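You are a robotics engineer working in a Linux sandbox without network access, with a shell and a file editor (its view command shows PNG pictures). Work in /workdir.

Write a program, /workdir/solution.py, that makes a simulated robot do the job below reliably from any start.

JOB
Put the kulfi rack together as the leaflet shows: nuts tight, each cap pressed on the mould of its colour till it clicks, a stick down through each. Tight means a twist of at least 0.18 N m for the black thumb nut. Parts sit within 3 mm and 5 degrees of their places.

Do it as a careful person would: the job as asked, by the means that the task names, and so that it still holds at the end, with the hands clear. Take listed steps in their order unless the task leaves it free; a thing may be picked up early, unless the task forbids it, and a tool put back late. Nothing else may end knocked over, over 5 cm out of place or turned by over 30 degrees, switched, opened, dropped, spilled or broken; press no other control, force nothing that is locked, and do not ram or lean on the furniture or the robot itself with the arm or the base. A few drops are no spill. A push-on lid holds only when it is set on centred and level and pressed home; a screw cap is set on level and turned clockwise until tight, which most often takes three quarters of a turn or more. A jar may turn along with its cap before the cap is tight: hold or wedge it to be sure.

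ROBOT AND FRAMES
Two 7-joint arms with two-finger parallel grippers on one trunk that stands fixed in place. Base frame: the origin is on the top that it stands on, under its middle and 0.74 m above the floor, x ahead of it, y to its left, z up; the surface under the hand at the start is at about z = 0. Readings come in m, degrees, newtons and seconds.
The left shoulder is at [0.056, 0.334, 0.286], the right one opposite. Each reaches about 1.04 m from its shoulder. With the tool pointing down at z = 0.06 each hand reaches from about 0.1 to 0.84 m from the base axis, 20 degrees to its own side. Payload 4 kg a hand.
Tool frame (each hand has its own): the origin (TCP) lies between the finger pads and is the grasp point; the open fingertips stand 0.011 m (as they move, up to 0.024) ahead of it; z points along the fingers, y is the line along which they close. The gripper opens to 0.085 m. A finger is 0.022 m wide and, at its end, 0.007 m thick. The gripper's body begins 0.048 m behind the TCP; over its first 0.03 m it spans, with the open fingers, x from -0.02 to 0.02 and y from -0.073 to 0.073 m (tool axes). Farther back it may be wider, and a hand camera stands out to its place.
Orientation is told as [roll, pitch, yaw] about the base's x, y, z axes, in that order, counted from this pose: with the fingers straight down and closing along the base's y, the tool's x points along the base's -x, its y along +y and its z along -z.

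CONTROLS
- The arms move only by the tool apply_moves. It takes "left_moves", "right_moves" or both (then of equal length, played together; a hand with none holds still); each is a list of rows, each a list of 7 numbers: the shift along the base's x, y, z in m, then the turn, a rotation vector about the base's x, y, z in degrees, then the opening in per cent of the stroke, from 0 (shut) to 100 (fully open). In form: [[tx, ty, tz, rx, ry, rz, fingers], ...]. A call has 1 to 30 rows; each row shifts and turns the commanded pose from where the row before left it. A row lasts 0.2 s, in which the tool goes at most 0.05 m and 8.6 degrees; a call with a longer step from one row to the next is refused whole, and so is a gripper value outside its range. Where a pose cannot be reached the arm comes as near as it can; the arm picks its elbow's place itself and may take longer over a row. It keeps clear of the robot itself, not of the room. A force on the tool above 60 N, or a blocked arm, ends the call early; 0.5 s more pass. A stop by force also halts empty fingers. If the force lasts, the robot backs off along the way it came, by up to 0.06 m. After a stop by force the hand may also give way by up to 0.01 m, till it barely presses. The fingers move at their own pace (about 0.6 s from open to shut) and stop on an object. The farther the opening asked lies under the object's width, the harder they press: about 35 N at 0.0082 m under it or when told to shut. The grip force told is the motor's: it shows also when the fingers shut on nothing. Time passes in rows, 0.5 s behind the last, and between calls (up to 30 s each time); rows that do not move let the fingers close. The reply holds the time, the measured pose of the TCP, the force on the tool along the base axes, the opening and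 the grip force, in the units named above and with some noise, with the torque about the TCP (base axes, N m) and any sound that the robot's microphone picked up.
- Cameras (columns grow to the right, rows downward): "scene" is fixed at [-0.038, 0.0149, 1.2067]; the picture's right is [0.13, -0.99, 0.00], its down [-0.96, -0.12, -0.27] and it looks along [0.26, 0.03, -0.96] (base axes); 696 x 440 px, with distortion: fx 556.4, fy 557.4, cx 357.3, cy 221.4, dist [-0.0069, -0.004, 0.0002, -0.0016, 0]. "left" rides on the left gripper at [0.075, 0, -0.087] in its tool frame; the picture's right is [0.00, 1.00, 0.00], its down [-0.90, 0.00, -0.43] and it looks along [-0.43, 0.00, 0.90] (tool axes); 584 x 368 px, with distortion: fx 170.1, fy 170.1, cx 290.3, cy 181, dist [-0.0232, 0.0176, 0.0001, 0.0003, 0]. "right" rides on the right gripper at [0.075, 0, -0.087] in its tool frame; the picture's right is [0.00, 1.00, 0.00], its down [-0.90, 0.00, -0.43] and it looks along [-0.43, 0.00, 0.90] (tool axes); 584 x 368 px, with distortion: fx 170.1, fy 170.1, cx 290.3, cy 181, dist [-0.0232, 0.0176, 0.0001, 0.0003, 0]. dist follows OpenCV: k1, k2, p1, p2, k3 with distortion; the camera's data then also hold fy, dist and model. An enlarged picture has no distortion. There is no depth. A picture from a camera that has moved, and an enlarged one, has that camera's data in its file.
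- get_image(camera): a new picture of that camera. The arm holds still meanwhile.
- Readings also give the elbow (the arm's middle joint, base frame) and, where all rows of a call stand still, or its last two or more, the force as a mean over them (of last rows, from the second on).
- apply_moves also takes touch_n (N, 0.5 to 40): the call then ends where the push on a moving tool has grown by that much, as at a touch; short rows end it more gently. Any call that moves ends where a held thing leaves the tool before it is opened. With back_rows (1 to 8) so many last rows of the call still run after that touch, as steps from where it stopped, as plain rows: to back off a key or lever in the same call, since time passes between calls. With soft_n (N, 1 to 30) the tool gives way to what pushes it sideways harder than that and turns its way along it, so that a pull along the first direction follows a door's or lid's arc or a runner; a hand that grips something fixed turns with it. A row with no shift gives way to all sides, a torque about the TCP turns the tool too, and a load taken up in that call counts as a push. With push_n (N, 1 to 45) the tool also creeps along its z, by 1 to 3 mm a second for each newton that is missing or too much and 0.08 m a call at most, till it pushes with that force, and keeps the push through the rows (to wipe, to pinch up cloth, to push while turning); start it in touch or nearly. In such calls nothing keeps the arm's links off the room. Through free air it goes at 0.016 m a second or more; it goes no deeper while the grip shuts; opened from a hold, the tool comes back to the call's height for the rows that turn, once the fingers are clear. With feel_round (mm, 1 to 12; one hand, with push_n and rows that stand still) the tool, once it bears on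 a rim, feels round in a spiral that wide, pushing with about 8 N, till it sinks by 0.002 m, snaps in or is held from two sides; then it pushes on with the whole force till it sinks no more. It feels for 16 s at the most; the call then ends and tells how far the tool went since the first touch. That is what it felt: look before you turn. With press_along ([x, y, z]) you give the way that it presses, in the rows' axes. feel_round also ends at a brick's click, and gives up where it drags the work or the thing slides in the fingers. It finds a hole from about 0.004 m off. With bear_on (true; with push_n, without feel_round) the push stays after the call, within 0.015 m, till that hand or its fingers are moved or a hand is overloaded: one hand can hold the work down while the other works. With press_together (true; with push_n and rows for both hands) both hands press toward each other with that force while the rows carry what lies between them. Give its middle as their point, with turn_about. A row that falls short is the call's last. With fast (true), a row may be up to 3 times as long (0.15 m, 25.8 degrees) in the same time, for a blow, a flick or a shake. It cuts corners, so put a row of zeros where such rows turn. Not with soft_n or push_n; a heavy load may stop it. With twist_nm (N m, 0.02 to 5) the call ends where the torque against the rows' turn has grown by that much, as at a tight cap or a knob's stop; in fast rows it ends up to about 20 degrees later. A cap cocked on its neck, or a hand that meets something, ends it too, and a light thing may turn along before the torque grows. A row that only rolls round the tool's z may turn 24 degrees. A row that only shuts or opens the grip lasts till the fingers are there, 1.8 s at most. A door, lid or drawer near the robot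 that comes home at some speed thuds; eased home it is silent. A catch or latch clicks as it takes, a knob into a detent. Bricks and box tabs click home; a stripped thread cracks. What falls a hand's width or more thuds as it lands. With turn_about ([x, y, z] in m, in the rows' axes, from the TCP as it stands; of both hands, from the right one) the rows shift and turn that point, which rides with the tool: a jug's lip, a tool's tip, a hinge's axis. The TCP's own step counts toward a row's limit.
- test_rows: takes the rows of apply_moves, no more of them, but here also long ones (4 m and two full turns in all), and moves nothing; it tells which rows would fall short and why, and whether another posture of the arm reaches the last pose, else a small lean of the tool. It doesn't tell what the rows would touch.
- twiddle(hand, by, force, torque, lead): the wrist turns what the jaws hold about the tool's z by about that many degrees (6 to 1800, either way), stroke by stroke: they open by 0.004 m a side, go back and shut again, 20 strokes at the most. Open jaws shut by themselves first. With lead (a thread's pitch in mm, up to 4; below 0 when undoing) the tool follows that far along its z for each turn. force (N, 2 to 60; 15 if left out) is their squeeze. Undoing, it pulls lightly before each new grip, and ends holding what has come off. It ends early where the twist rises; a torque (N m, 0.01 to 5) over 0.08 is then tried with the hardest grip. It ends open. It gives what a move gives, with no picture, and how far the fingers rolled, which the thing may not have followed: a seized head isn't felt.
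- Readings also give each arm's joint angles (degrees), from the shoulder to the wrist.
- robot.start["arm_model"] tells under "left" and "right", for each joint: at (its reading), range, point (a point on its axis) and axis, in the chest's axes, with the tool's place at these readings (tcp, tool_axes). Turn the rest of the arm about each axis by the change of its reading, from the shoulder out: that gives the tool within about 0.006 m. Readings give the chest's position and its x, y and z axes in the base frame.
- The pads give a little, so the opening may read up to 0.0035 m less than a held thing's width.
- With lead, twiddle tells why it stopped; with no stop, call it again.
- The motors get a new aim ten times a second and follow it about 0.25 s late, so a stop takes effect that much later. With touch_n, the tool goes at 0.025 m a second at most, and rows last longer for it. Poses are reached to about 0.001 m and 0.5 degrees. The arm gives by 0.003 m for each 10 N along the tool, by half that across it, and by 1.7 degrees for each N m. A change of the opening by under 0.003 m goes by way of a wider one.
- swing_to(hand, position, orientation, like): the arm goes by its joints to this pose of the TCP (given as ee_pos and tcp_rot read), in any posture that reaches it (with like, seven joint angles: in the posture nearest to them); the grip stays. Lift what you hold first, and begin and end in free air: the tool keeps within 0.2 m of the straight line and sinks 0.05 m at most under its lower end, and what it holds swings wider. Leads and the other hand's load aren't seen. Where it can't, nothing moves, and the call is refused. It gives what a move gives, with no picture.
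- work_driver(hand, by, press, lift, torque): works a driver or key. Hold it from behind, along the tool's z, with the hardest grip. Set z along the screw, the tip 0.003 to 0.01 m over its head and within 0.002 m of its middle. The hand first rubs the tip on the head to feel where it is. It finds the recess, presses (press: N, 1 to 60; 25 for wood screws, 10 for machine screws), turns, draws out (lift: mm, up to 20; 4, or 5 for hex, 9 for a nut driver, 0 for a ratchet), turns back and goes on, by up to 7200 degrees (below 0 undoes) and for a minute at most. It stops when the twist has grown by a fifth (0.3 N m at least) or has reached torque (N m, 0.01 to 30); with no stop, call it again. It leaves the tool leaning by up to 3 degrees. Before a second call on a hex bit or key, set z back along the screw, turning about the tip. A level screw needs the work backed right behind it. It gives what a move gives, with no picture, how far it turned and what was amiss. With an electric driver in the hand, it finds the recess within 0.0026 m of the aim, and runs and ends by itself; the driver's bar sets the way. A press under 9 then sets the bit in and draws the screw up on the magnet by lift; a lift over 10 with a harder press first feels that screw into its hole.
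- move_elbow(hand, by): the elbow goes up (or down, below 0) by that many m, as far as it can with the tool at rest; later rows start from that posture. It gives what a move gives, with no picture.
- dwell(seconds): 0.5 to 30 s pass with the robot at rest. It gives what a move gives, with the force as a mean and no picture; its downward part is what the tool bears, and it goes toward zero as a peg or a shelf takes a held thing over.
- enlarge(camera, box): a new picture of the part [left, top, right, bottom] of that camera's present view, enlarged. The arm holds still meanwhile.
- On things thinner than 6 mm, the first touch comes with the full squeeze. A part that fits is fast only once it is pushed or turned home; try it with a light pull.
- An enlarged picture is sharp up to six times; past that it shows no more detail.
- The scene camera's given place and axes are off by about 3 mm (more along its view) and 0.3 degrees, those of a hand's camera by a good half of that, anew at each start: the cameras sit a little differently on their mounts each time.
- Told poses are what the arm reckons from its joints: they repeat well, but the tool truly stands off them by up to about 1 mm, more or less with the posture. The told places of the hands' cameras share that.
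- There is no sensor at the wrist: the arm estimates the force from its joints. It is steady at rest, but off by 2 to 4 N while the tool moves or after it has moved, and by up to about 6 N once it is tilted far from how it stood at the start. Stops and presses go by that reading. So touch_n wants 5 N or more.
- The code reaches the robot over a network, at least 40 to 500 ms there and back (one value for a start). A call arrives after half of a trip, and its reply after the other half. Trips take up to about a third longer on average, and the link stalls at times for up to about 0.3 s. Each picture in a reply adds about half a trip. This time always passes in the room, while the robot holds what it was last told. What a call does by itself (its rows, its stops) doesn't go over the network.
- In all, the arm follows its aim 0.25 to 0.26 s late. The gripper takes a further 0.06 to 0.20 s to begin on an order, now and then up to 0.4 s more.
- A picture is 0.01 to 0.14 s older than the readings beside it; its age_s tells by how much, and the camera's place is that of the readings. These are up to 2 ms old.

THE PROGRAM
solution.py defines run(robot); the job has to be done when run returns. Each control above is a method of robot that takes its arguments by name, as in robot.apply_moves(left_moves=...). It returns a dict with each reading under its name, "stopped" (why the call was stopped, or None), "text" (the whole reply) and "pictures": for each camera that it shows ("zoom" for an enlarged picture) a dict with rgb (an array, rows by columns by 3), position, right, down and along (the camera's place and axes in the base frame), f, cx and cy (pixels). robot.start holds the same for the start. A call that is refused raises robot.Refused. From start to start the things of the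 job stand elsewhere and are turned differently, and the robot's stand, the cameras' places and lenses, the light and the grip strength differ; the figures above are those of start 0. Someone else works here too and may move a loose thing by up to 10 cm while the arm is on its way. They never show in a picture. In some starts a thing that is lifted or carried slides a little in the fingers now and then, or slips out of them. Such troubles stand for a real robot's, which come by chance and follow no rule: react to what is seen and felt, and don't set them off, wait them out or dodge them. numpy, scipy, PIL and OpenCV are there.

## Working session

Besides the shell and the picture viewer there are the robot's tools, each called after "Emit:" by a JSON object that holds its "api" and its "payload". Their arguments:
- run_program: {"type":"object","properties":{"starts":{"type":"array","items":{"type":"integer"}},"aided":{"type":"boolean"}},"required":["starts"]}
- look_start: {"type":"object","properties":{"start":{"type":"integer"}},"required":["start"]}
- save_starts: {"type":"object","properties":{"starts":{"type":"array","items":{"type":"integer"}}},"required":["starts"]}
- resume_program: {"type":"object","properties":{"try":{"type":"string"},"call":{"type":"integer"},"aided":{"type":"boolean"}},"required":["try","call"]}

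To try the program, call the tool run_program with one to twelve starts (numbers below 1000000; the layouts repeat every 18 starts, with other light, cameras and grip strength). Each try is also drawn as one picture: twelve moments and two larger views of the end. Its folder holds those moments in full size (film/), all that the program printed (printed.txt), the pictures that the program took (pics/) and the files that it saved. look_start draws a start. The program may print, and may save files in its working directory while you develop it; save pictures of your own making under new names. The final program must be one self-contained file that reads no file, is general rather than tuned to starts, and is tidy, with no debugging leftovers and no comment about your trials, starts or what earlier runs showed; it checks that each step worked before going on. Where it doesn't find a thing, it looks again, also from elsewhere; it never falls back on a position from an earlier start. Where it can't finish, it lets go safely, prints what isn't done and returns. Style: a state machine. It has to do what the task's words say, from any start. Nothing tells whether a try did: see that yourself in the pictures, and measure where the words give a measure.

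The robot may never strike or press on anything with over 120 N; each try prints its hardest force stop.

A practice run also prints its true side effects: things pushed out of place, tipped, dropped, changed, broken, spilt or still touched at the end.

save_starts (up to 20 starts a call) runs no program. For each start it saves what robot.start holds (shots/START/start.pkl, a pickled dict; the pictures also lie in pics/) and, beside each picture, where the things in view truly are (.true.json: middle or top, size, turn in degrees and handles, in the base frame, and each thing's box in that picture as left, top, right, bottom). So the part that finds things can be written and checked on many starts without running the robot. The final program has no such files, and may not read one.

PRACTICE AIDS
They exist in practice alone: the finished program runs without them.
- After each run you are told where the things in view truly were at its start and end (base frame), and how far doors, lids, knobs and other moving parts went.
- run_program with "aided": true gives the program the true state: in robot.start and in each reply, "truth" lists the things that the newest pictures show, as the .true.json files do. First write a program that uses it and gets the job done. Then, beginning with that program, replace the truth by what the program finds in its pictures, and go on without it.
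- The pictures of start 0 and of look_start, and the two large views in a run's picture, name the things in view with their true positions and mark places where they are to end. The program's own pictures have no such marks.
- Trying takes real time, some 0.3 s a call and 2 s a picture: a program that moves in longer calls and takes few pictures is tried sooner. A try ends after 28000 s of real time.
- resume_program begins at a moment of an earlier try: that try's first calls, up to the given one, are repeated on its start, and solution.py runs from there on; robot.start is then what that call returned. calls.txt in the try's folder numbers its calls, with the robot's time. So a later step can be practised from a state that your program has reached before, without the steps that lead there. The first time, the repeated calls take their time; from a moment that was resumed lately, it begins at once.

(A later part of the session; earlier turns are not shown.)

Emit:
{"api": "run_program", "payload": {"starts": [21,22,23,34,35,30], "aided": true}}

```text
start 21: the program ran to its end; ended at 1678 s after 741 calls; force stops 0; side effects: none; picture: runs/033_start21/film.png
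truly, at the start (base frame, m): kulfi rack base middle [0.328, 0.217, 0.031], turned -77.0 degrees; holed guide middle [0.225, -0.1, 0.022], turned -90.0 degrees; pink kulfi mould middle [0.12, 0.431, 0.035], turned -75.0 degrees; bamboo stick middle [0.299, 0.01, 0.069], turned -90.0 degrees; green kulfi mould middle [0.453, 0.534, 0.035], turned 56.0 degrees; bamboo stick middle [0.299, -0.03, 0.069], turned -90.0 degrees; orange kulfi mould middle [0.162, 0.242, 0.035], turned -113.0 degrees; bamboo stick middle [0.3, -0.07, 0.069], turned -90.0 degrees; blue kulfi mould middle [0.207, 0.53, 0.039], turned -84.0 degrees; bamboo stick middle [0.299, -0.11, 0.069], turned -90.0 degrees; black thumb nut middle [0.452, -0.095, 0.009], turned 18.0 degrees; black thumb nut middle [0.426, -0.246, 0.009], turned -161.0 degrees; pink mould cap middle [0.443, 0.739, 0.012], turned 147.0 degrees; green mould cap middle [0.196, 0.35, 0.012], turned -15.0 degrees; orange mould cap middle [0.325, 0.488, 0.016], turned -122.0 degrees; blue mould cap middle [0.072, 0.636, 0.012], turned 127.0 degrees
truly, at the end (base frame, m): kulfi rack base middle [0.328, 0.217, 0.031], turned -77.0 degrees; holed guide middle [0.328, 0.217, 0.051], turned -76.0 degrees; pink kulfi mould middle [0.308, 0.3, 0.043], turned -59.0 degrees; bamboo stick middle [0.336, 0.189, 0.077], turned 40.0 degrees; green kulfi mould middle [0.322, 0.245, 0.043], turned 105.0 degrees; bamboo stick middle [0.308, 0.301, 0.077], turned -40.0 degrees; orange kulfi mould middle [0.336, 0.189, 0.043], turned -54.0 degrees; bamboo stick middle [0.259, 0.217, 0.002], turned 9.0 degrees; blue kulfi mould middle [0.348, 0.132, 0.044], turned -172.0 degrees; bamboo stick middle [0.322, 0.245, 0.077], turned -77.0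 degrees; black thumb nut middle [0.299, 0.338, 0.068], turned -8.0 degrees; black thumb nut middle [0.357, 0.095, 0.068], turned 135.0 degrees; pink mould cap middle [0.308, 0.301, 0.082], turned 110.0 degrees; green mould cap middle [0.322, 0.245, 0.082], turned -28.0 degrees; orange mould cap middle [0.336, 0.189, 0.082], turned -168.0 degrees; blue mould cap middle [0.348, 0.134, 0.083], turned 16.0 degrees
guide carry 45 [330 217  61] t24 OK@91
stick for the pink cap carry 434 [301 100  13] t92 OK@535
stick for the green cap carry 551 [259 217   2] t90 OK@599
stick for the orange cap aim 619 [259 217   2] t90 OK@694
t 1678.2 calls 741 cpu 495

start 22: the program ran to its end; ended at 2032 s after 945 calls; force stops 0; side effects: none; picture: runs/033_start22/film.png
truly, at the start (base frame, m): kulfi rack base middle [0.149, -0.125, 0.031], turned -91.0 degrees; holed guide middle [0.231, -0.441, 0.022], turned -92.0 degrees; pink kulfi mould middle [0.172, 0.168, 0.035], turned 34.0 degrees; bamboo stick middle [0.31, -0.334, 0.069], turned -92.0 degrees; green kulfi mould middle [0.252, 0.166, 0.039], turned 105.0 degrees; bamboo stick middle [0.308, -0.374, 0.069], turned -92.0 degrees; orange kulfi mould middle [0.444, 0.18, 0.035], turned -33.0 degrees; bamboo stick middle [0.31, -0.415, 0.069], turned -92.0 degrees; blue kulfi mould middle [0.239, 0.245, 0.039], turned -17.0 degrees; black thumb nut middle [0.326, -0.555, 0.013], turned -58.0 degrees; black thumb nut middle [0.304, -0.643, 0.009], turned -140.0 degrees; pink mould cap middle [0.417, 0.321, 0.012], turned 77.0 degrees; green mould cap middle [0.321, -0.144, 0.012], turned 155.0 degrees; orange mould cap middle [0.233, 0.402, 0.012], turned 37.0 degrees; blue mould cap middle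 [0.248, 0.005, 0.012], turned -7.0 degrees; leaflet middle [0.544, -0.14, 0.133], turned -91.0 degrees
truly, at the end (base frame, m): kulfi rack base middle [0.149, -0.125, 0.031], turned -91.0 degrees; holed guide middle [0.149, -0.126, 0.051], turned 89.0 degrees; pink kulfi mould middle [0.152, -0.039, 0.043], turned 36.0 degrees; bamboo stick middle [0.318, -0.101, 0.002], turned 135.0 degrees; green kulfi mould middle [0.15, -0.097, 0.043], turned 82.0 degrees; bamboo stick middle [0.308, -0.373, 0.069], turned -92.0 degrees; orange kulfi mould middle [0.148, -0.154, 0.043], turned -73.0 degrees; bamboo stick middle [0.31, -0.415, 0.069], turned -92.0 degrees; blue kulfi mould middle [0.147, -0.213, 0.044], turned 161.0 degrees; bamboo stick middle [0.305, -0.453, 0.069], turned -92.0 degrees; black thumb nut middle [0.151, 0.0, 0.068], turned 0.0 degrees; black thumb nut middle [0.146, -0.25, 0.068], turned -75.0 degrees; pink mould cap middle [0.152, -0.04, 0.082], turned 12.0 degrees; green mould cap middle [0.15, -0.097, 0.082], turned 154.0 degrees; orange mould cap middle [0.148, -0.154, 0.082], turned 33.0 degrees; blue mould cap middle [0.147, -0.21, 0.083], turned -10.0 degrees
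guide aim 46 [ 225 -123   15] t5 OK@99
blue mould carry 275 [162  97  25] t95 OK@365
green cap carry 406 [ 269 -123   12] t0 OK@446
stick for the pink cap carry 587 [231 -44   2] t90 FAIL@805
t 2032.0 calls 945 cpu 406

start 23: the program ran to its end; ended at 2541 s after 1190 calls; force stops 0; side effects: none; picture: runs/033_start23/film.png
truly, at the start (base frame, m): kulfi rack base middle [0.313, 0.079, 0.031], turned -180.0 degrees; holed guide middle [0.275, -0.357, 0.022], turned -86.0 degrees; pink kulfi mould middle [0.496, 0.239, 0.035], turned 57.0 degrees; bamboo stick middle [0.341, -0.241, 0.069], turned -86.0 degrees; green kulfi mould middle [0.127, 0.195, 0.035], turned -125.0 degrees; bamboo stick middle [0.344, -0.281, 0.069], turned -86.0 degrees; orange kulfi mould middle [0.399, -0.072, 0.035], turned 126.0 degrees; bamboo stick middle [0.348, -0.321, 0.069], turned -86.0 degrees; blue kulfi mould middle [0.5, 0.341, 0.035], turned -101.0 degrees; bamboo stick middle [0.35, -0.361, 0.069], turned -86.0 degrees; black thumb nut middle [0.265, -0.163, 0.009], turned 165.0 degrees; black thumb nut middle [0.409, -0.363, 0.013], turned 28.0 degrees; pink mould cap middle [0.339, 0.386, 0.016], turned 144.0 degrees; green mould cap middle [0.166, 0.356, 0.012], turned -130.0 degrees; orange mould cap middle [0.353, 0.51, 0.012], turned 67.0 degrees; blue mould cap middle [0.199, -0.048, 0.012], turned -52.0 degrees
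truly, at the end (base frame, m): kulfi rack base middle [0.313, 0.079, 0.031], turned 180.0 degrees; holed guide middle [0.313, 0.078, 0.051], turned 0.0 degrees; pink kulfi mould middle [0.399, 0.078, 0.043], turned 126.0 degrees; bamboo stick middle [0.374, -0.003, 0.002], turned -86.0 degrees; green kulfi mould middle [0.342, 0.078, 0.043], turned -155.0 degrees; bamboo stick middle [0.398, 0.078, 0.077], turned -132.0 degrees; orange kulfi mould middle [0.27, 0.059, 0.087], turned 104.0 degrees; bamboo stick middle [0.342, 0.079, 0.077], turned -60.0 degrees; bamboo stick middle [0.248, 0.068, 0.112], turned -121.0 degrees; black thumb nut middle [0.438, 0.078, 0.068], turned 107.0 degrees; black thumb nut middle [0.188, 0.079, 0.068], turned 60.0 degrees; pink mould cap middle [0.398, 0.078, 0.082], turned 109.0 degrees; green mould cap middle [0.342, 0.078, 0.082], turned -132.0 degrees; orange mould cap middle [0.243, 0.071, 0.119], turned -20.0 degrees; blue mould cap middle [0.227, 0.078, 0.082], turned -39.0 degrees; folded yellow t-shirt middle [0.184, -0.759, 0.03], turned -89.0 degrees
pink mould grasp 136 [559 184  19] t82 OK@204
blue cap carry 469 [215  23  17] t12 OK@509
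stick for the pink cap carry 523 [373  38  46] t47 OK@600
stick for the green cap carry 614 [374  -3   2] t90 OK@658
stick for the orange cap carry 674 [284  78  77] t7 FAIL@928
stick for the blue cap aim 1023 [185 277   2] t90 FAIL@1190
t 2541.3 calls 1190 cpu 1625

start 34: the program ran to its end; ended at 1770 s after 836 calls; force stops 0; side effects: none; picture: runs/033_start34/film.png
truly, at the start (base frame, m): kulfi rack base middle [0.306, -0.111, 0.031], turned -129.0 degrees; holed guide middle [0.275, -0.44, 0.022], turned -89.0 degrees; pink kulfi mould middle [0.417, 0.084, 0.039], turned 144.0 degrees; bamboo stick middle [0.347, -0.328, 0.069], turned -89.0 degrees; green kulfi mould middle [0.226, 0.341, 0.035], turned -23.0 degrees; bamboo stick middle [0.347, -0.368, 0.069], turned -89.0 degrees; orange kulfi mould middle [0.507, 0.287, 0.035], turned 164.0 degrees; bamboo stick middle [0.352, -0.409, 0.069], turned -89.0 degrees; blue kulfi mould middle [0.349, 0.306, 0.039], turned -118.0 degrees; bamboo stick middle [0.349, -0.448, 0.069], turned -89.0 degrees; black thumb nut middle [0.144, -0.307, 0.009], turned -55.0 degrees; black thumb nut middle [0.463, -0.658, 0.009], turned 123.0 degrees; pink mould cap middle [0.501, 0.178, 0.012], turned 43.0 degrees; green mould cap middle [0.285, 0.128, 0.016], turned -81.0 degrees; orange mould cap middle [0.187, 0.087, 0.012], turned 131.0 degrees; blue mould cap middle [0.392, 0.393, 0.012], turned -162.0 degrees
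truly, at the end (base frame, m): kulfi rack base middle [0.306, -0.111, 0.031], turned -129.0 degrees; holed guide middle [0.328, -0.42, 0.029], turned -79.0 degrees; pink kulfi mould middle [0.362, -0.045, 0.043], turned -154.0 degrees; bamboo stick middle [0.362, -0.045, 0.077], turned -91.0 degrees; green kulfi mould middle [0.186, 0.001, 0.02], turned -115.0 degrees; bamboo stick middle [0.209, -0.096, 0.002], turned 140.0 degrees; orange kulfi mould middle [0.287, -0.133, 0.043], turned 167.0 degrees; bamboo stick middle [0.287, -0.133, 0.077], turned 2.0 degrees; blue kulfi mould middle [0.25, -0.179, 0.043], turned 157.0 degrees; bamboo stick middle [0.251, -0.179, 0.077], turned -42.0 degrees; black thumb nut middle [0.144, -0.307, 0.009], turned -55.0 degrees; black thumb nut middle [0.463, -0.658, 0.009], turned 123.0 degrees; pink mould cap middle [0.362, -0.045, 0.082], turned 19.0 degrees; green mould cap middle [0.2, -0.034, 0.028], turned -145.0 degrees; orange mould cap middle [0.287, -0.133, 0.082], turned 106.0 degrees; blue mould cap middle [0.25, -0.179, 0.082], turned 135.0 degrees
guide carry 43 [ 330 -420   32] t44 FAIL@80
pink mould carry 92 [470  19  19] t82 OK@169
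orange mould carry 258 [254  19  19] t82 OK@301
stick for the green cap carry 473 [ 344 -151    8] t85 FAIL@645
stick for the orange cap aim 726 [209 -96   2] t90 OK@802
t 1769.5 calls 836 cpu 652

start 35: the program ran to its end; ended at 1719 s after 868 calls; force stops 0; side effects: none; picture: runs/033_start35/film.png
truly, at the start (base frame, m): kulfi rack base middle [0.265, -0.175, 0.031], turned 121.0 degrees; holed guide middle [0.225, -0.5, 0.022], turned -90.0 degrees; pink kulfi mould middle [0.456, 0.094, 0.035], turned 5.0 degrees; bamboo stick middle [0.299, -0.389, 0.069], turned -90.0 degrees; green kulfi mould middle [0.231, 0.246, 0.039], turned -89.0 degrees; bamboo stick middle [0.299, -0.43, 0.069], turned -90.0 degrees; orange kulfi mould middle [0.132, 0.136, 0.035], turned -88.0 degrees; bamboo stick middle [0.302, -0.47, 0.069], turned -90.0 degrees; blue kulfi mould middle [0.324, 0.229, 0.039], turned 71.0 degrees; bamboo stick middle [0.299, -0.51, 0.069], turned -90.0 degrees; black thumb nut middle [0.44, -0.519, 0.009], turned -8.0 degrees; black thumb nut middle [0.357, -0.462, 0.013], turned 72.0 degrees; pink mould cap middle [0.042, 0.214, 0.012], turned 12.0 degrees; green mould cap middle [0.266, 0.02, 0.016], turned 18.0 degrees; orange mould cap middle [0.448, 0.174, 0.012], turned -114.0 degrees; blue mould cap middle [0.294, 0.145, 0.016], turned -117.0 degrees
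truly, at the end (base frame, m): kulfi rack base middle [0.265, -0.175, 0.031], turned 121.0 degrees; holed guide middle [0.305, -0.155, 0.009], turned 122.0 degrees; pink kulfi mould middle [0.219, -0.1, 0.043], turned -28.0 degrees; bamboo stick middle [0.281, -0.202, 0.077], turned -5.0 degrees; green kulfi mould middle [0.251, -0.15, 0.043], turned -94.0 degrees; bamboo stick middle [0.22, -0.1, 0.077], turned -4.0 degrees; orange kulfi mould middle [0.281, -0.202, 0.043], turned -137.0 degrees; bamboo stick middle [0.251, -0.149, 0.077], turned -14.0 degrees; blue kulfi mould middle [0.311, -0.251, 0.043], turned 23.0 degrees; bamboo stick middle [0.311, -0.251, 0.077], turned -14.0 degrees; black thumb nut middle [0.44, -0.519, 0.009], turned -8.0 degrees; black thumb nut middle [0.354, -0.46, 0.013], turned 73.0 degrees; pink mould cap middle [0.219, -0.1, 0.082], turned 106.0 degrees; green mould cap middle [0.251, -0.15, 0.082], turned 8.0 degrees; orange mould cap middle [0.281, -0.202, 0.082], turned -150.0 degrees; blue mould cap middle [0.311, -0.251, 0.082], turned -130.0 degrees
guide aim 46 [ 299 -158   11] t10 FAIL@222
orange mould carry 305 [ 227 -251   19] t82 OK@382
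blue cap carry 499 [290 144  16] t0 OK@538
stick for the pink cap carry 556 [ 183 -194    7] t86 OK@632
stick for the green cap grasp 648 [ 301 -470   69] t3 OK@688
stick for the orange cap aim 703 [ 170 -253    2] t90 OK@811
stick for the blue cap aim 827 [ 305 -261  144] t11 OK@867
t 1718.7 calls 868 cpu 469

start 30: the program ran to its end; ended at 2822 s after 1087 calls; force stops 0; side effects: none; picture: runs/033_start30/film.png
truly, at the start (base frame, m): kulfi rack base middle [0.354, -0.027, 0.031], turned -91.0 degrees; holed guide middle [0.284, -0.347, 0.022], turned -92.0 degrees; pink kulfi mould middle [0.103, 0.219, 0.035], turned 70.0 degrees; bamboo stick middle [0.363, -0.24, 0.069], turned -92.0 degrees; green kulfi mould middle [0.364, 0.514, 0.035], turned 15.0 degrees; bamboo stick middle [0.361, -0.28, 0.069], turned -92.0 degrees; orange kulfi mould middle [0.278, 0.32, 0.039], turned 176.0 degrees; bamboo stick middle [0.36, -0.32, 0.069], turned -92.0 degrees; blue kulfi mould middle [0.265, 0.102, 0.035], turned -6.0 degrees; bamboo stick middle [0.358, -0.36, 0.069], turned -92.0 degrees; black thumb nut middle [0.272, -0.148, 0.009], turned -59.0 degrees; black thumb nut middle [0.2, -0.393, 0.009], turned -13.0 degrees; pink mould cap middle [0.304, 0.245, 0.016], turned -8.0 degrees; green mould cap middle [0.508, 0.238, 0.012], turned -62.0 degrees; orange mould cap middle [0.592, 0.387, 0.012], turned -23.0 degrees; blue mould cap middle [0.186, 0.266, 0.012], turned 166.0 degrees
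truly, at the end (base frame, m): kulfi rack base middle [0.354, -0.027, 0.031], turned -90.0 degrees; holed guide middle [0.354, -0.028, 0.051], turned -90.0 degrees; pink kulfi mould middle [0.355, 0.059, 0.043], turned 158.0 degrees; bamboo stick middle [0.42, -0.185, 0.002], turned -91.0 degrees; green kulfi mould middle [0.355, 0.001, 0.043], turned -148.0 degrees; bamboo stick middle [0.361, -0.279, 0.069], turned -93.0 degrees; orange kulfi mould middle [0.354, -0.057, 0.043], turned 175.0 degrees; bamboo stick middle [0.361, -0.321, 0.069], turned -93.0 degrees; blue kulfi mould middle [0.354, -0.114, 0.043], turned -112.0 degrees; bamboo stick middle [0.359, -0.361, 0.069], turned -93.0 degrees; black thumb nut middle [0.355, 0.097, 0.068], turned -142.0 degrees; black thumb nut middle [0.353, -0.152, 0.068], turned -103.0 degrees; pink mould cap middle [0.355, 0.058, 0.082], turned -20.0 degrees; green mould cap middle [0.355, 0.001, 0.082], turned -89.0 degrees; orange mould cap middle [0.354, -0.057, 0.082], turned -18.0 degrees; blue mould cap middle [0.354, -0.114, 0.082], turned 130.0 degrees
second nut grasp 97 [ 200 -396    9] t0 OK@155
green mould grasp 195 [319 509  19] t82 OK@262
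blue mould carry 310 [273  -7  19] t82 OK@348
orange cap carry 412 [484 217  12] t0 OK@448
stick for the pink cap carry 485 [ 420 -185    2] t90 FAIL@627
t 2822.0 calls 1087 cpu 2385
```

```bash
cd /workdir && wc -l src/*.py && cat dev/build.sh
```

```text
  102 src/10_base.py
  187 src/20_shapes.py
  110 src/25_body.py
  319 src/30_vision.py
  222 src/40_table.py
  155 src/50_space.py
  166 src/55_plan.py
  165 src/60_arm.py
  490 src/70_job.py
 1916 total
#!/bin/bash
# dev/build.sh            -> final program
# dev/build.sh dev [hook] -> with the logging wrapper and an optional hook file
cd /workdir
if [ -z "$1" ]; then cat src/*.py > solution.py; else shift; cat src/*.py dev/devmain.py "$@" > solution.py; fi
python -m py_compile solution.py && wc -l solution.py
```

```bash
cd /workdir && cat src/10_base.py src/20_shapes.py src/25_body.py
```

```text
"""Puts the kulfi rack together: guide, thumb nuts, moulds, caps and sticks, in the leaflet's order.

Lengths are in metres and angles in degrees. Every part's frame has its origin in the middle of its
foot and z along its axis; the rack's x runs along its row of moulds.
"""
from contextlib import suppress
from copy import copy
from dataclasses import dataclass, field, replace
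from enum import Enum, auto
from functools import cache, cached_property
from itertools import islice, product

import cv2
import numpy as np
from scipy.spatial import ConvexHull, KDTree
from scipy.spatial.transform import Rotation

# ---------------------------------------------------------------------------------------------- frames

X, Y, Z = np.eye(3)


def norm(v):
    return np.linalg.norm(v, axis=-1)


def unit(v):
    return v / np.maximum(norm(v), 1e-12)[..., None]


def turn(vector):
    """The rotation matrix of a rotation vector."""
    return Rotation.from_rotvec(vector, degrees=True).as_matrix()


def turn_vector(matrix):
    return Rotation.from_matrix(matrix).as_rotvec(degrees=True)


def angle_between(a, b):
    return np.degrees(np.arctan2(norm(np.cross(a, b)), np.dot(a, b)))


def turn_onto(a, b):
    """The least rotation that takes direction a to direction b."""
    axis = np.cross(a, b)
    return turn((unit(axis) if norm(axis) > 1e-9 else X) * angle_between(a, b))


def heading(v):
    return np.degrees(np.arctan2(v[1], v[0]))


def wrap(angle, period=360):
    return (angle + period / 2) % period - period / 2


class Pose:
    """A rigid frame: origin p, and axes in the columns of R."""

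    def __init__(self, p=(0, 0, 0), R=np.eye(3)):
        self.p, self.R = np.array(p, float), np.array(R, float)

    def __matmul__(self, other):
        return Pose(self.p + self.R @ other.p, self.R @ other.R)

    def __call__(self, points):
        return np.asarray(points) @ self.R.T + self.p

    def local(self, points):
        return (np.asarray(points) - self.p) @ self.R

    def shifted(self, by):
        return Pose(self.p + by, self.R)

    def at_height(self, z):
        return Pose([self.p[0], self.p[1], z], self.R)

    @property
    def inverse(self):
        return Pose(-self.p @ self.R, self.R.T)

    @property
    def axis(self):
        return self.R[:, 2]

    @property
    def tilt(self):
        return angle_between(self.axis, Z)

    @property
    def yaw(self):
        return np.degrees(np.arctan2(-self.R[0, 1], self.R[1, 1]))


def flat(x, y, z=0.0, yaw=0.0):
    return Pose([x, y, z], turn(Z * yaw))


def hand_axes(yaw, lean=0.0):
    """Tool axes for fingers pointing down, leaning about their closing line; above 0 the camera is on top."""
    return turn(Z * yaw) @ turn(Y * (180 + lean))


# ---------------------------------------------------------------------------------------------- shapes

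MM = 0.001
COLOURS = ("pink", "green", "orange", "blue")


def ring(radius, z, x=0.0):
    """A level circle, anticlockwise from above; like all outlines it is given in millimetres."""
    a = np.linspace(0, 2 * np.pi, 48, endpoint=False)
    return np.c_[x + radius * np.cos(a), radius * np.sin(a), np.full(len(a), z)] * MM


def oblong(half_x, half_y, z, x=0.0, y=0.0, corner=0.0):
    arcs = ring(corner, z)[::4 if corner else 12]
    signs = np.repeat([(1, 1, 0), (-1, 1, 0), (-1, -1, 0), (1, -1, 0)], len(arcs) // 4, axis=0)
    return arcs + (signs * (half_x, half_y, 0) + (x, y, 0)) * MM


def block(half_x, half_y, bottom, top, **place):
    return [oblong(half_x, half_y, z, **place) for z in (bottom, top)]


def dashes(loop, spacing):
    """Evenly spread short pieces of a closed line, each as its two ends."""
    closed = np.vstack([loop, loop[:1]])
    run = np.r_[0, np.cumsum(norm(np.diff(closed, axis=0)))]
    count = max(8, int(run[-1] / spacing))
    at = (np.arange(count)[:, None] + (0.3, 0.7)) * run[-1] / count
    return np.stack([np.interp(at, run, closed[:, k]) for k in range(3)], axis=-1)


@dataclass(frozen=True)
class Hold:
    """A stretch of a part's axis that the fingers may close on."""
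    low: float
    high: float
    width: float
    bite: float   # how far below its top the fingertips go
    depth: float  # how far past the axis they go when they come from the side
    aside: float  # how far from the axis they close, along the part's x
    leans: tuple  # the least and the most that the hand may lean from the axis


def hold_of(low, high, width, bite, depth=9, aside=0, leans=(0, 180)):
    return Hold(*(length * MM for length in (low, high, width, bite, depth, aside)), leans)


@dataclass(eq=False)
class Shape:
    """Convex solids, each a stack of level outlines, and the edges that a camera can find on them."""
    solids: list
    lines: list = field(default_factory=list)  # edges on its upper and lower faces
    grain: float = 2 * MM                      # the size of the details that a search goes by
    period: int = 0                            # the turn about z after which it looks the same; 0 if round
    holds: tuple = ()
    tilts: tuple = (0,)                        # the tilts at which it can rest
    set_downs: tuple = (0,)                    # those at which it may be let go of on the table

    @cached_property
    def corners(self):
        return np.vstack([np.vstack(solid) for solid in self.solids])

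    @cached_property
    def middle(self):
        return Z * self.corners[:, 2].max() / 2

    @cached_property
    def radius(self):
        return norm(self.corners - self.middle).max()

    @cached_property
    def faces(self):
        hulls = [ConvexHull(np.vstack([loop[::max(1, len(loop) // 16)] for loop in solid])) for solid in self.solids]
        return [np.unique(hull.equations.round(6), axis=0) for hull in hulls]

    @cached_property
    def marks(self):
        return np.vstack([np.zeros((0, 2, 3))] + [dashes(line, self.grain) for line in self.lines])

    @cached_property
    def skin(self):
        """Points all over its sides, for keeping clear of it."""
        loops = list(self.lines)
        for solid in self.solids:
            for lower, upper in zip(solid, solid[1:]):
                loops += list(np.linspace(lower, upper, 2 + int(norm(upper - lower).max() / (4 * self.grain))))
        return np.vstack([dashes(loop, 2 * self.grain).mean(axis=1) for loop in loops])

    def resting(self, x, y, floor, yaw=0.0, tilt=0.0):
        """Its pose with its middle over x, y and its lowest point on the floor."""
        R = turn(Z * yaw) @ turn(Y * tilt)
        return Pose([x, y, 0] - R @ self.middle, R).at_height(floor - (self.corners @ R[2]).min())


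POSTS = (-125, 125)
SOCKETS = (-87, -29, 29, 87)
TRAY_FLOOR = 4 * MM
STICK_HOLES = [Pose([x * MM, 12 * MM, TRAY_FLOOR]) for x in (-110, -70, -30, 10)]  # in the brown tray's block

BASE = Shape(
    [block(140, 42, 0, 8)]
    + [[ring(r, low, x), ring(r, high, x)] for x in POSTS for r, low, high in ((6, 8, 49), (3, 49, 62.5))],
    [oblong(138.6, 40.5, 8)] + [line for x in SOCKETS for line in (ring(15.1, 8, x), ring(17.4, 12, x)[::-1])]
    + [ring(r, z, x) for x in POSTS for r, z in ((6, 49), (2, 62.5))],
    grain=3 * MM, period=180)
GUIDE = Shape(
    [block(137, 28, 0, 4)],
    [oblong(137, 28, 4)] + [ring(20.55, 4, x)[::-1] for x in SOCKETS] + [ring(3.65, 4, x)[::-1] for x in POSTS],
    grain=3 * MM, period=180, holds=tuple(hold_of(0, 4, 56, 8, aside=x, leans=(0, 35)) for x in (0, -22, 22)))
NUT = Shape(
    [[ring(12.6, 5.2), ring(12.6, 15.5), ring(8, 17.3), ring(1, 18)], [ring(7.8, 0), ring(7.8, 5.2)]],
    [ring(3.3, 0)[::-1]] * 3,  # its bore counts thrice, since little else tells which end is up
    holds=(hold_of(6, 18, 25.5, 10), hold_of(6, 18, 25.5, 13, depth=3)), tilts=(0, 90, 180), set_downs=(0, 90, 180))
MOULD = Shape(
    [[ring(14.2, 0), ring(22.1, 60)], [ring(22.8, 60), ring(22.8, 69.5), ring(22.3, 70)]], [ring(20.8, 70)[::-1]],
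    holds=(hold_of(60, 70, 45.5, 16), hold_of(60, 70, 45.5, 14, depth=3),
           hold_of(28, 42, 39, 14, depth=3, leans=(70, 180)), hold_of(4, 18, 33, 14, depth=3, leans=(70, 180))),
    tilts=(0, 82, 180), set_downs=(0, 82, 180))
CAP = Shape(
    [[ring(26.3, 0), ring(26.3, 10.5), ring(24.8, 12)], [ring(9, 12), ring(9, 24)]],
    [ring(9, 24), ring(7, 24)[::-1], ring(24.6, 0)],
    holds=(hold_of(12, 24, 18, 10, leans=(0, 45)), hold_of(0, 12, 53, 10), hold_of(0, 12, 53, 10, depth=3)),
    tilts=(0, 143, 180), set_downs=(0, 45, 60, 143, 180))  # from up to 60 it falls upright
STICK = Shape(
    [[ring(1.5, 0), ring(2.4, 1), ring(2.4, 129), ring(1.5, 130)]],
    holds=(hold_of(76, 130, 5, 40), hold_of(110, 130, 5, 20), hold_of(0, 130, 5, 75)), tilts=(0, 90), set_downs=(90,))
RACK = Shape(
    BASE.solids + [block(137, 28, 49, 53)], BASE.lines + [line + Z * 49 * MM for line in GUIDE.lines],
    grain=3 * MM, period=180)
BLACK_TRAY = Shape(
    [block(140, 95, 0, 3)], [oblong(125, 79, 12, corner=20)], grain=3 * MM, period=180)
BROWN_TRAY = Shape(
    [block(145, 95, 0, 3), block(78, 14, 4, 34, x=-50, y=13)] + [block(4, 26, 4, 19, x=x, y=-64) for x in (-58, 58)],
    [oblong(130, 79, 12, corner=20), oblong(78, 14, 34, x=-50, y=13)[::-1]], grain=3 * MM, period=360)
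LEAFLET = Shape(
    [[oblong(210, 96, 0), oblong(210, 1, 265, y=90)]],
    [np.vstack([oblong(210, 1, 265, y=90)[[3, 2]], oblong(210, 96, 0)[[2, 3]]])], grain=6 * MM, period=360)
MOUNTS = Shape(  # the camera's mast with its foot, and the arms' columns with their shoulders
    [[ring(48, 0), ring(48, 70)], block(86, 30, 70, 105, x=-14), [ring(22, 105, 10), ring(60, 700, -40)]]
    + [[ring(r, z, 60) + Y * y for z in heights]
       for y in (-0.332, 0.332) for r, heights in ((50, (0, 700)), (62, (210, 350)))], grain=4 * MM)


@dataclass(eq=False)
class Thing:
    shape: Shape
    look: str
    pose: Pose = None                              # where it was last seen
    found: bool = False                            # whether it is believed to be there still
    leads: list = field(default_factory=list)      # places that want a close look, since it may have fallen there
    looked_at: list = field(default_factory=list)  # places that have had one in vain

    @property
    def middle(self):
        return self.pose(self.shape.middle)

    def spans(self, point):
        """Whether a point lies over it or under it."""
        return bool(self.pose and np.all(np.abs(self.pose.local(point)[:2]) < self.shape.corners.max(axis=0)[:2]))


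@dataclass(eq=False)
class Seat:
    """A part's place in the rack."""
    name: str
    shape: Shape
    look: str
    place: Pose
    entry: float        # how far above its place the hand has the part when it can first touch the rack
    on: "Seat" = None   # the seat from whose part the place is measured, if not from the rack
    part: Thing = None  # the part that has been found to sit here


def leaflet_seats():
    """The seats in the order of the leaflet's steps."""
    def at(x, z):
        return Pose([x * MM, 0, z * MM])

    guide = Seat("guide", GUIDE, "bright", at(0, 49), 14 * MM)
    nuts = [Seat(f"{end} nut", NUT, "black", at(x, 53), 10 * MM) for end, x in zip(("first", "second"), POSTS)]
    row = list(zip(COLOURS, SOCKETS))
    moulds = [Seat(f"{colour} mould", MOULD, colour, at(x, 8), 45 * MM) for colour, x in row]
    caps = [Seat(f"{colour} cap", CAP, colour, at(x, 70), 8 * MM) for colour, x in row]
    sticks = [Seat(f"stick for the {cap.name}", STICK, "bamboo", at(0, -58), 105 * MM, cap) for cap in caps]
    return [guide] + nuts + moulds + caps + sticks


# ------------------------------------------------------------------------------------- the robot's body

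SIDES = {"left": 1, "right": -1}
STROKE = 0.085
UPPER_ARM, FOREARM, HAND_LENGTH = 0.4208, 0.3143, 0.3095
EYE = Pose([0.075, 0, -0.087], turn(Y * -25.4) @ turn(Z * 90))


def shoulder(side):
    return np.array([0.06, 0.332 * SIDES[side], 0.286])


def arm_links(side, tool):
    """Shoulder, elbow and wrist for a tool pose, with the elbow as high as it goes."""
    span = tool(-Z * HAND_LENGTH) - shoulder(side)
    along = (UPPER_ARM ** 2 - FOREARM ** 2 + span @ span) / (2 * norm(span))
    rise = unit(Z * (span @ span) - span * span[2]) * np.sqrt(max(0, UPPER_ARM ** 2 - along ** 2))
    return shoulder(side) + np.array([0 * span, unit(span) * along + rise, span])


def joint_angles(side, tool):
    upper_arm, forearm = np.diff(arm_links(side, tool), axis=0)
    bearing = heading(upper_arm + forearm)
    plane = turn(Z * bearing)
    first, second = (heading([link[2], link @ plane[:, 0]]) for link in (upper_arm, forearm))
    hand = (plane @ turn(Y * second)).T @ tool.R
    swivel, roll = heading(hand[:, 2]), -heading(hand[2])
    sign = SIDES[side]
    return np.array([-sign * bearing, first, 0, second - first, sign * swivel, angle_between(hand[2], Z), sign * roll])


WRIST_X, WRIST_Y, HEIGHT, ROLL = range(4)


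def stance_of(side, tool):
    """A tool pose as the arm takes it: the wrist's x and y, the tool's height, and its roll and tilt on the arm."""
    wrist = tool(-Z * HAND_LENGTH)
    R = turn(-Z * heading(wrist - shoulder(side))) @ tool.R
    tilt = turn_onto(-Z, R[:, 2])
    return np.r_[wrist[:2], tool.p[2], Pose(R=tilt.T @ R).yaw % 360, turn_vector(tilt)]


def pose_of(side, stance):
    R = turn(Z * heading(stance[:3] - shoulder(side))) @ turn(stance[4:]) @ hand_axes(stance[ROLL])
    return Pose(stance[:3] + R[:, 2] * HAND_LENGTH, R).at_height(stance[HEIGHT])


def rest_pose(side):
    return pose_of(side, np.array([0.22, 0.68 * SIDES[side], 0.23, 180, 0, 0, 0]))


def tucked_pose(side, tool):
    """The upright pose near the shoulder to which the hand can draw back from a pose."""
    stance, sign = stance_of(side, tool), SIDES[side]
    bearing = sign * max(-50, sign * heading(stance[:3] - shoulder(side)))
    x, y, _ = shoulder(side) + turn(Z * bearing) @ X * 0.28
    return pose_of(side, np.array([x, y, 0.215, stance[ROLL], 0, 0, 0]))


def fingertip(width):
    """How far the fingertips stand ahead of the TCP at an opening."""
    link = 0.05715
    return np.sqrt(link ** 2 - (width / 2 - 0.0055) ** 2) - 0.0326


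def hand_boxes(width):
    """The hand as boxes in the tool frame: their lower and upper corners, and a padding round each."""
    gap, tip = width / 2 / MM, fingertip(width) / MM
    finger = [((-8, gap, tip - 38), (8, gap + 7.5, tip)),
              ((-11, gap, tip - 38), (11, gap + 7.5, tip - 3)),
              ((-11, gap, tip - 45), (11, gap + 15, tip - 15)),
              ((-20, gap, tip - 60), (20, gap + 32, tip - 36)),
              ((-20, min(gap, 25), -85), (20, max(68.5, gap + 31), tip - 55))]
    other_finger = [((x0, -y1, z0), (x1, -y0, z1)) for (x0, y0, z0), (x1, y1, z1) in finger]
    palm = ((-20, -40, -78), (20, 40, -42))
    fittings = [((-55, -20, -116), (104, 20, -74)), ((0, -45, -155), (85, 45, -132))]
    wrist = ((0, 0, -310), (0, 0, -115))
    boxes = np.array(finger + other_finger + [palm] + fittings + [wrist]) * MM
    return boxes[:, 0], boxes[:, 1], np.r_[np.zeros(len(boxes) - 1), 45 * MM]


@cache
def pads(width):
    """The finger pads as a shape in the tool frame."""
    gap, tip = width / 2 / MM, fingertip(width) / MM
    profile = [(11, 14)] + [(6 + 5 * np.cos(a), 5 - 5 * np.sin(a)) for a in np.linspace(0, np.pi / 2, 7)]
    return Shape([[oblong(half, 3.27, tip - back, y=side * (gap + 3.27)) for half, back in profile] for side in (-1, 1)],
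                 grain=MM)


def tool_pose(readings, side):
    R = Rotation.from_euler("xyz", readings[side + "_tcp_rot"], degrees=True).as_matrix()
    return Pose(readings[side + "_ee_pos"], R @ hand_axes(0))


def robot_solids(readings, camera):
    """Clouds of points whose hulls cover what the robot hides from one of its cameras."""
    ball = unit(np.array([step for step in product((-1, 0, 1), repeat=3) if any(step)], float)) * 0.052
    for side in SIDES:
        tool = tool_pose(readings, side)
        joints = [shoulder(side) * (1, 1, 0.15), shoulder(side), readings[side + "_elbow"], tool(-Z * HAND_LENGTH)]
        if side != camera:
            joints.append(tool(-Z * 0.115))
        for start, end in zip(joints, joints[1:]):
            yield (np.linspace(start, end, 12)[:, None] + ball).reshape(-1, 3)
        for low, high, _ in zip(*hand_boxes(readings[side + "_width"])):
            if side != camera or low[2] > EYE.p[2]:
                yield tool(list(product(*zip(low - MM, high + MM))))
```

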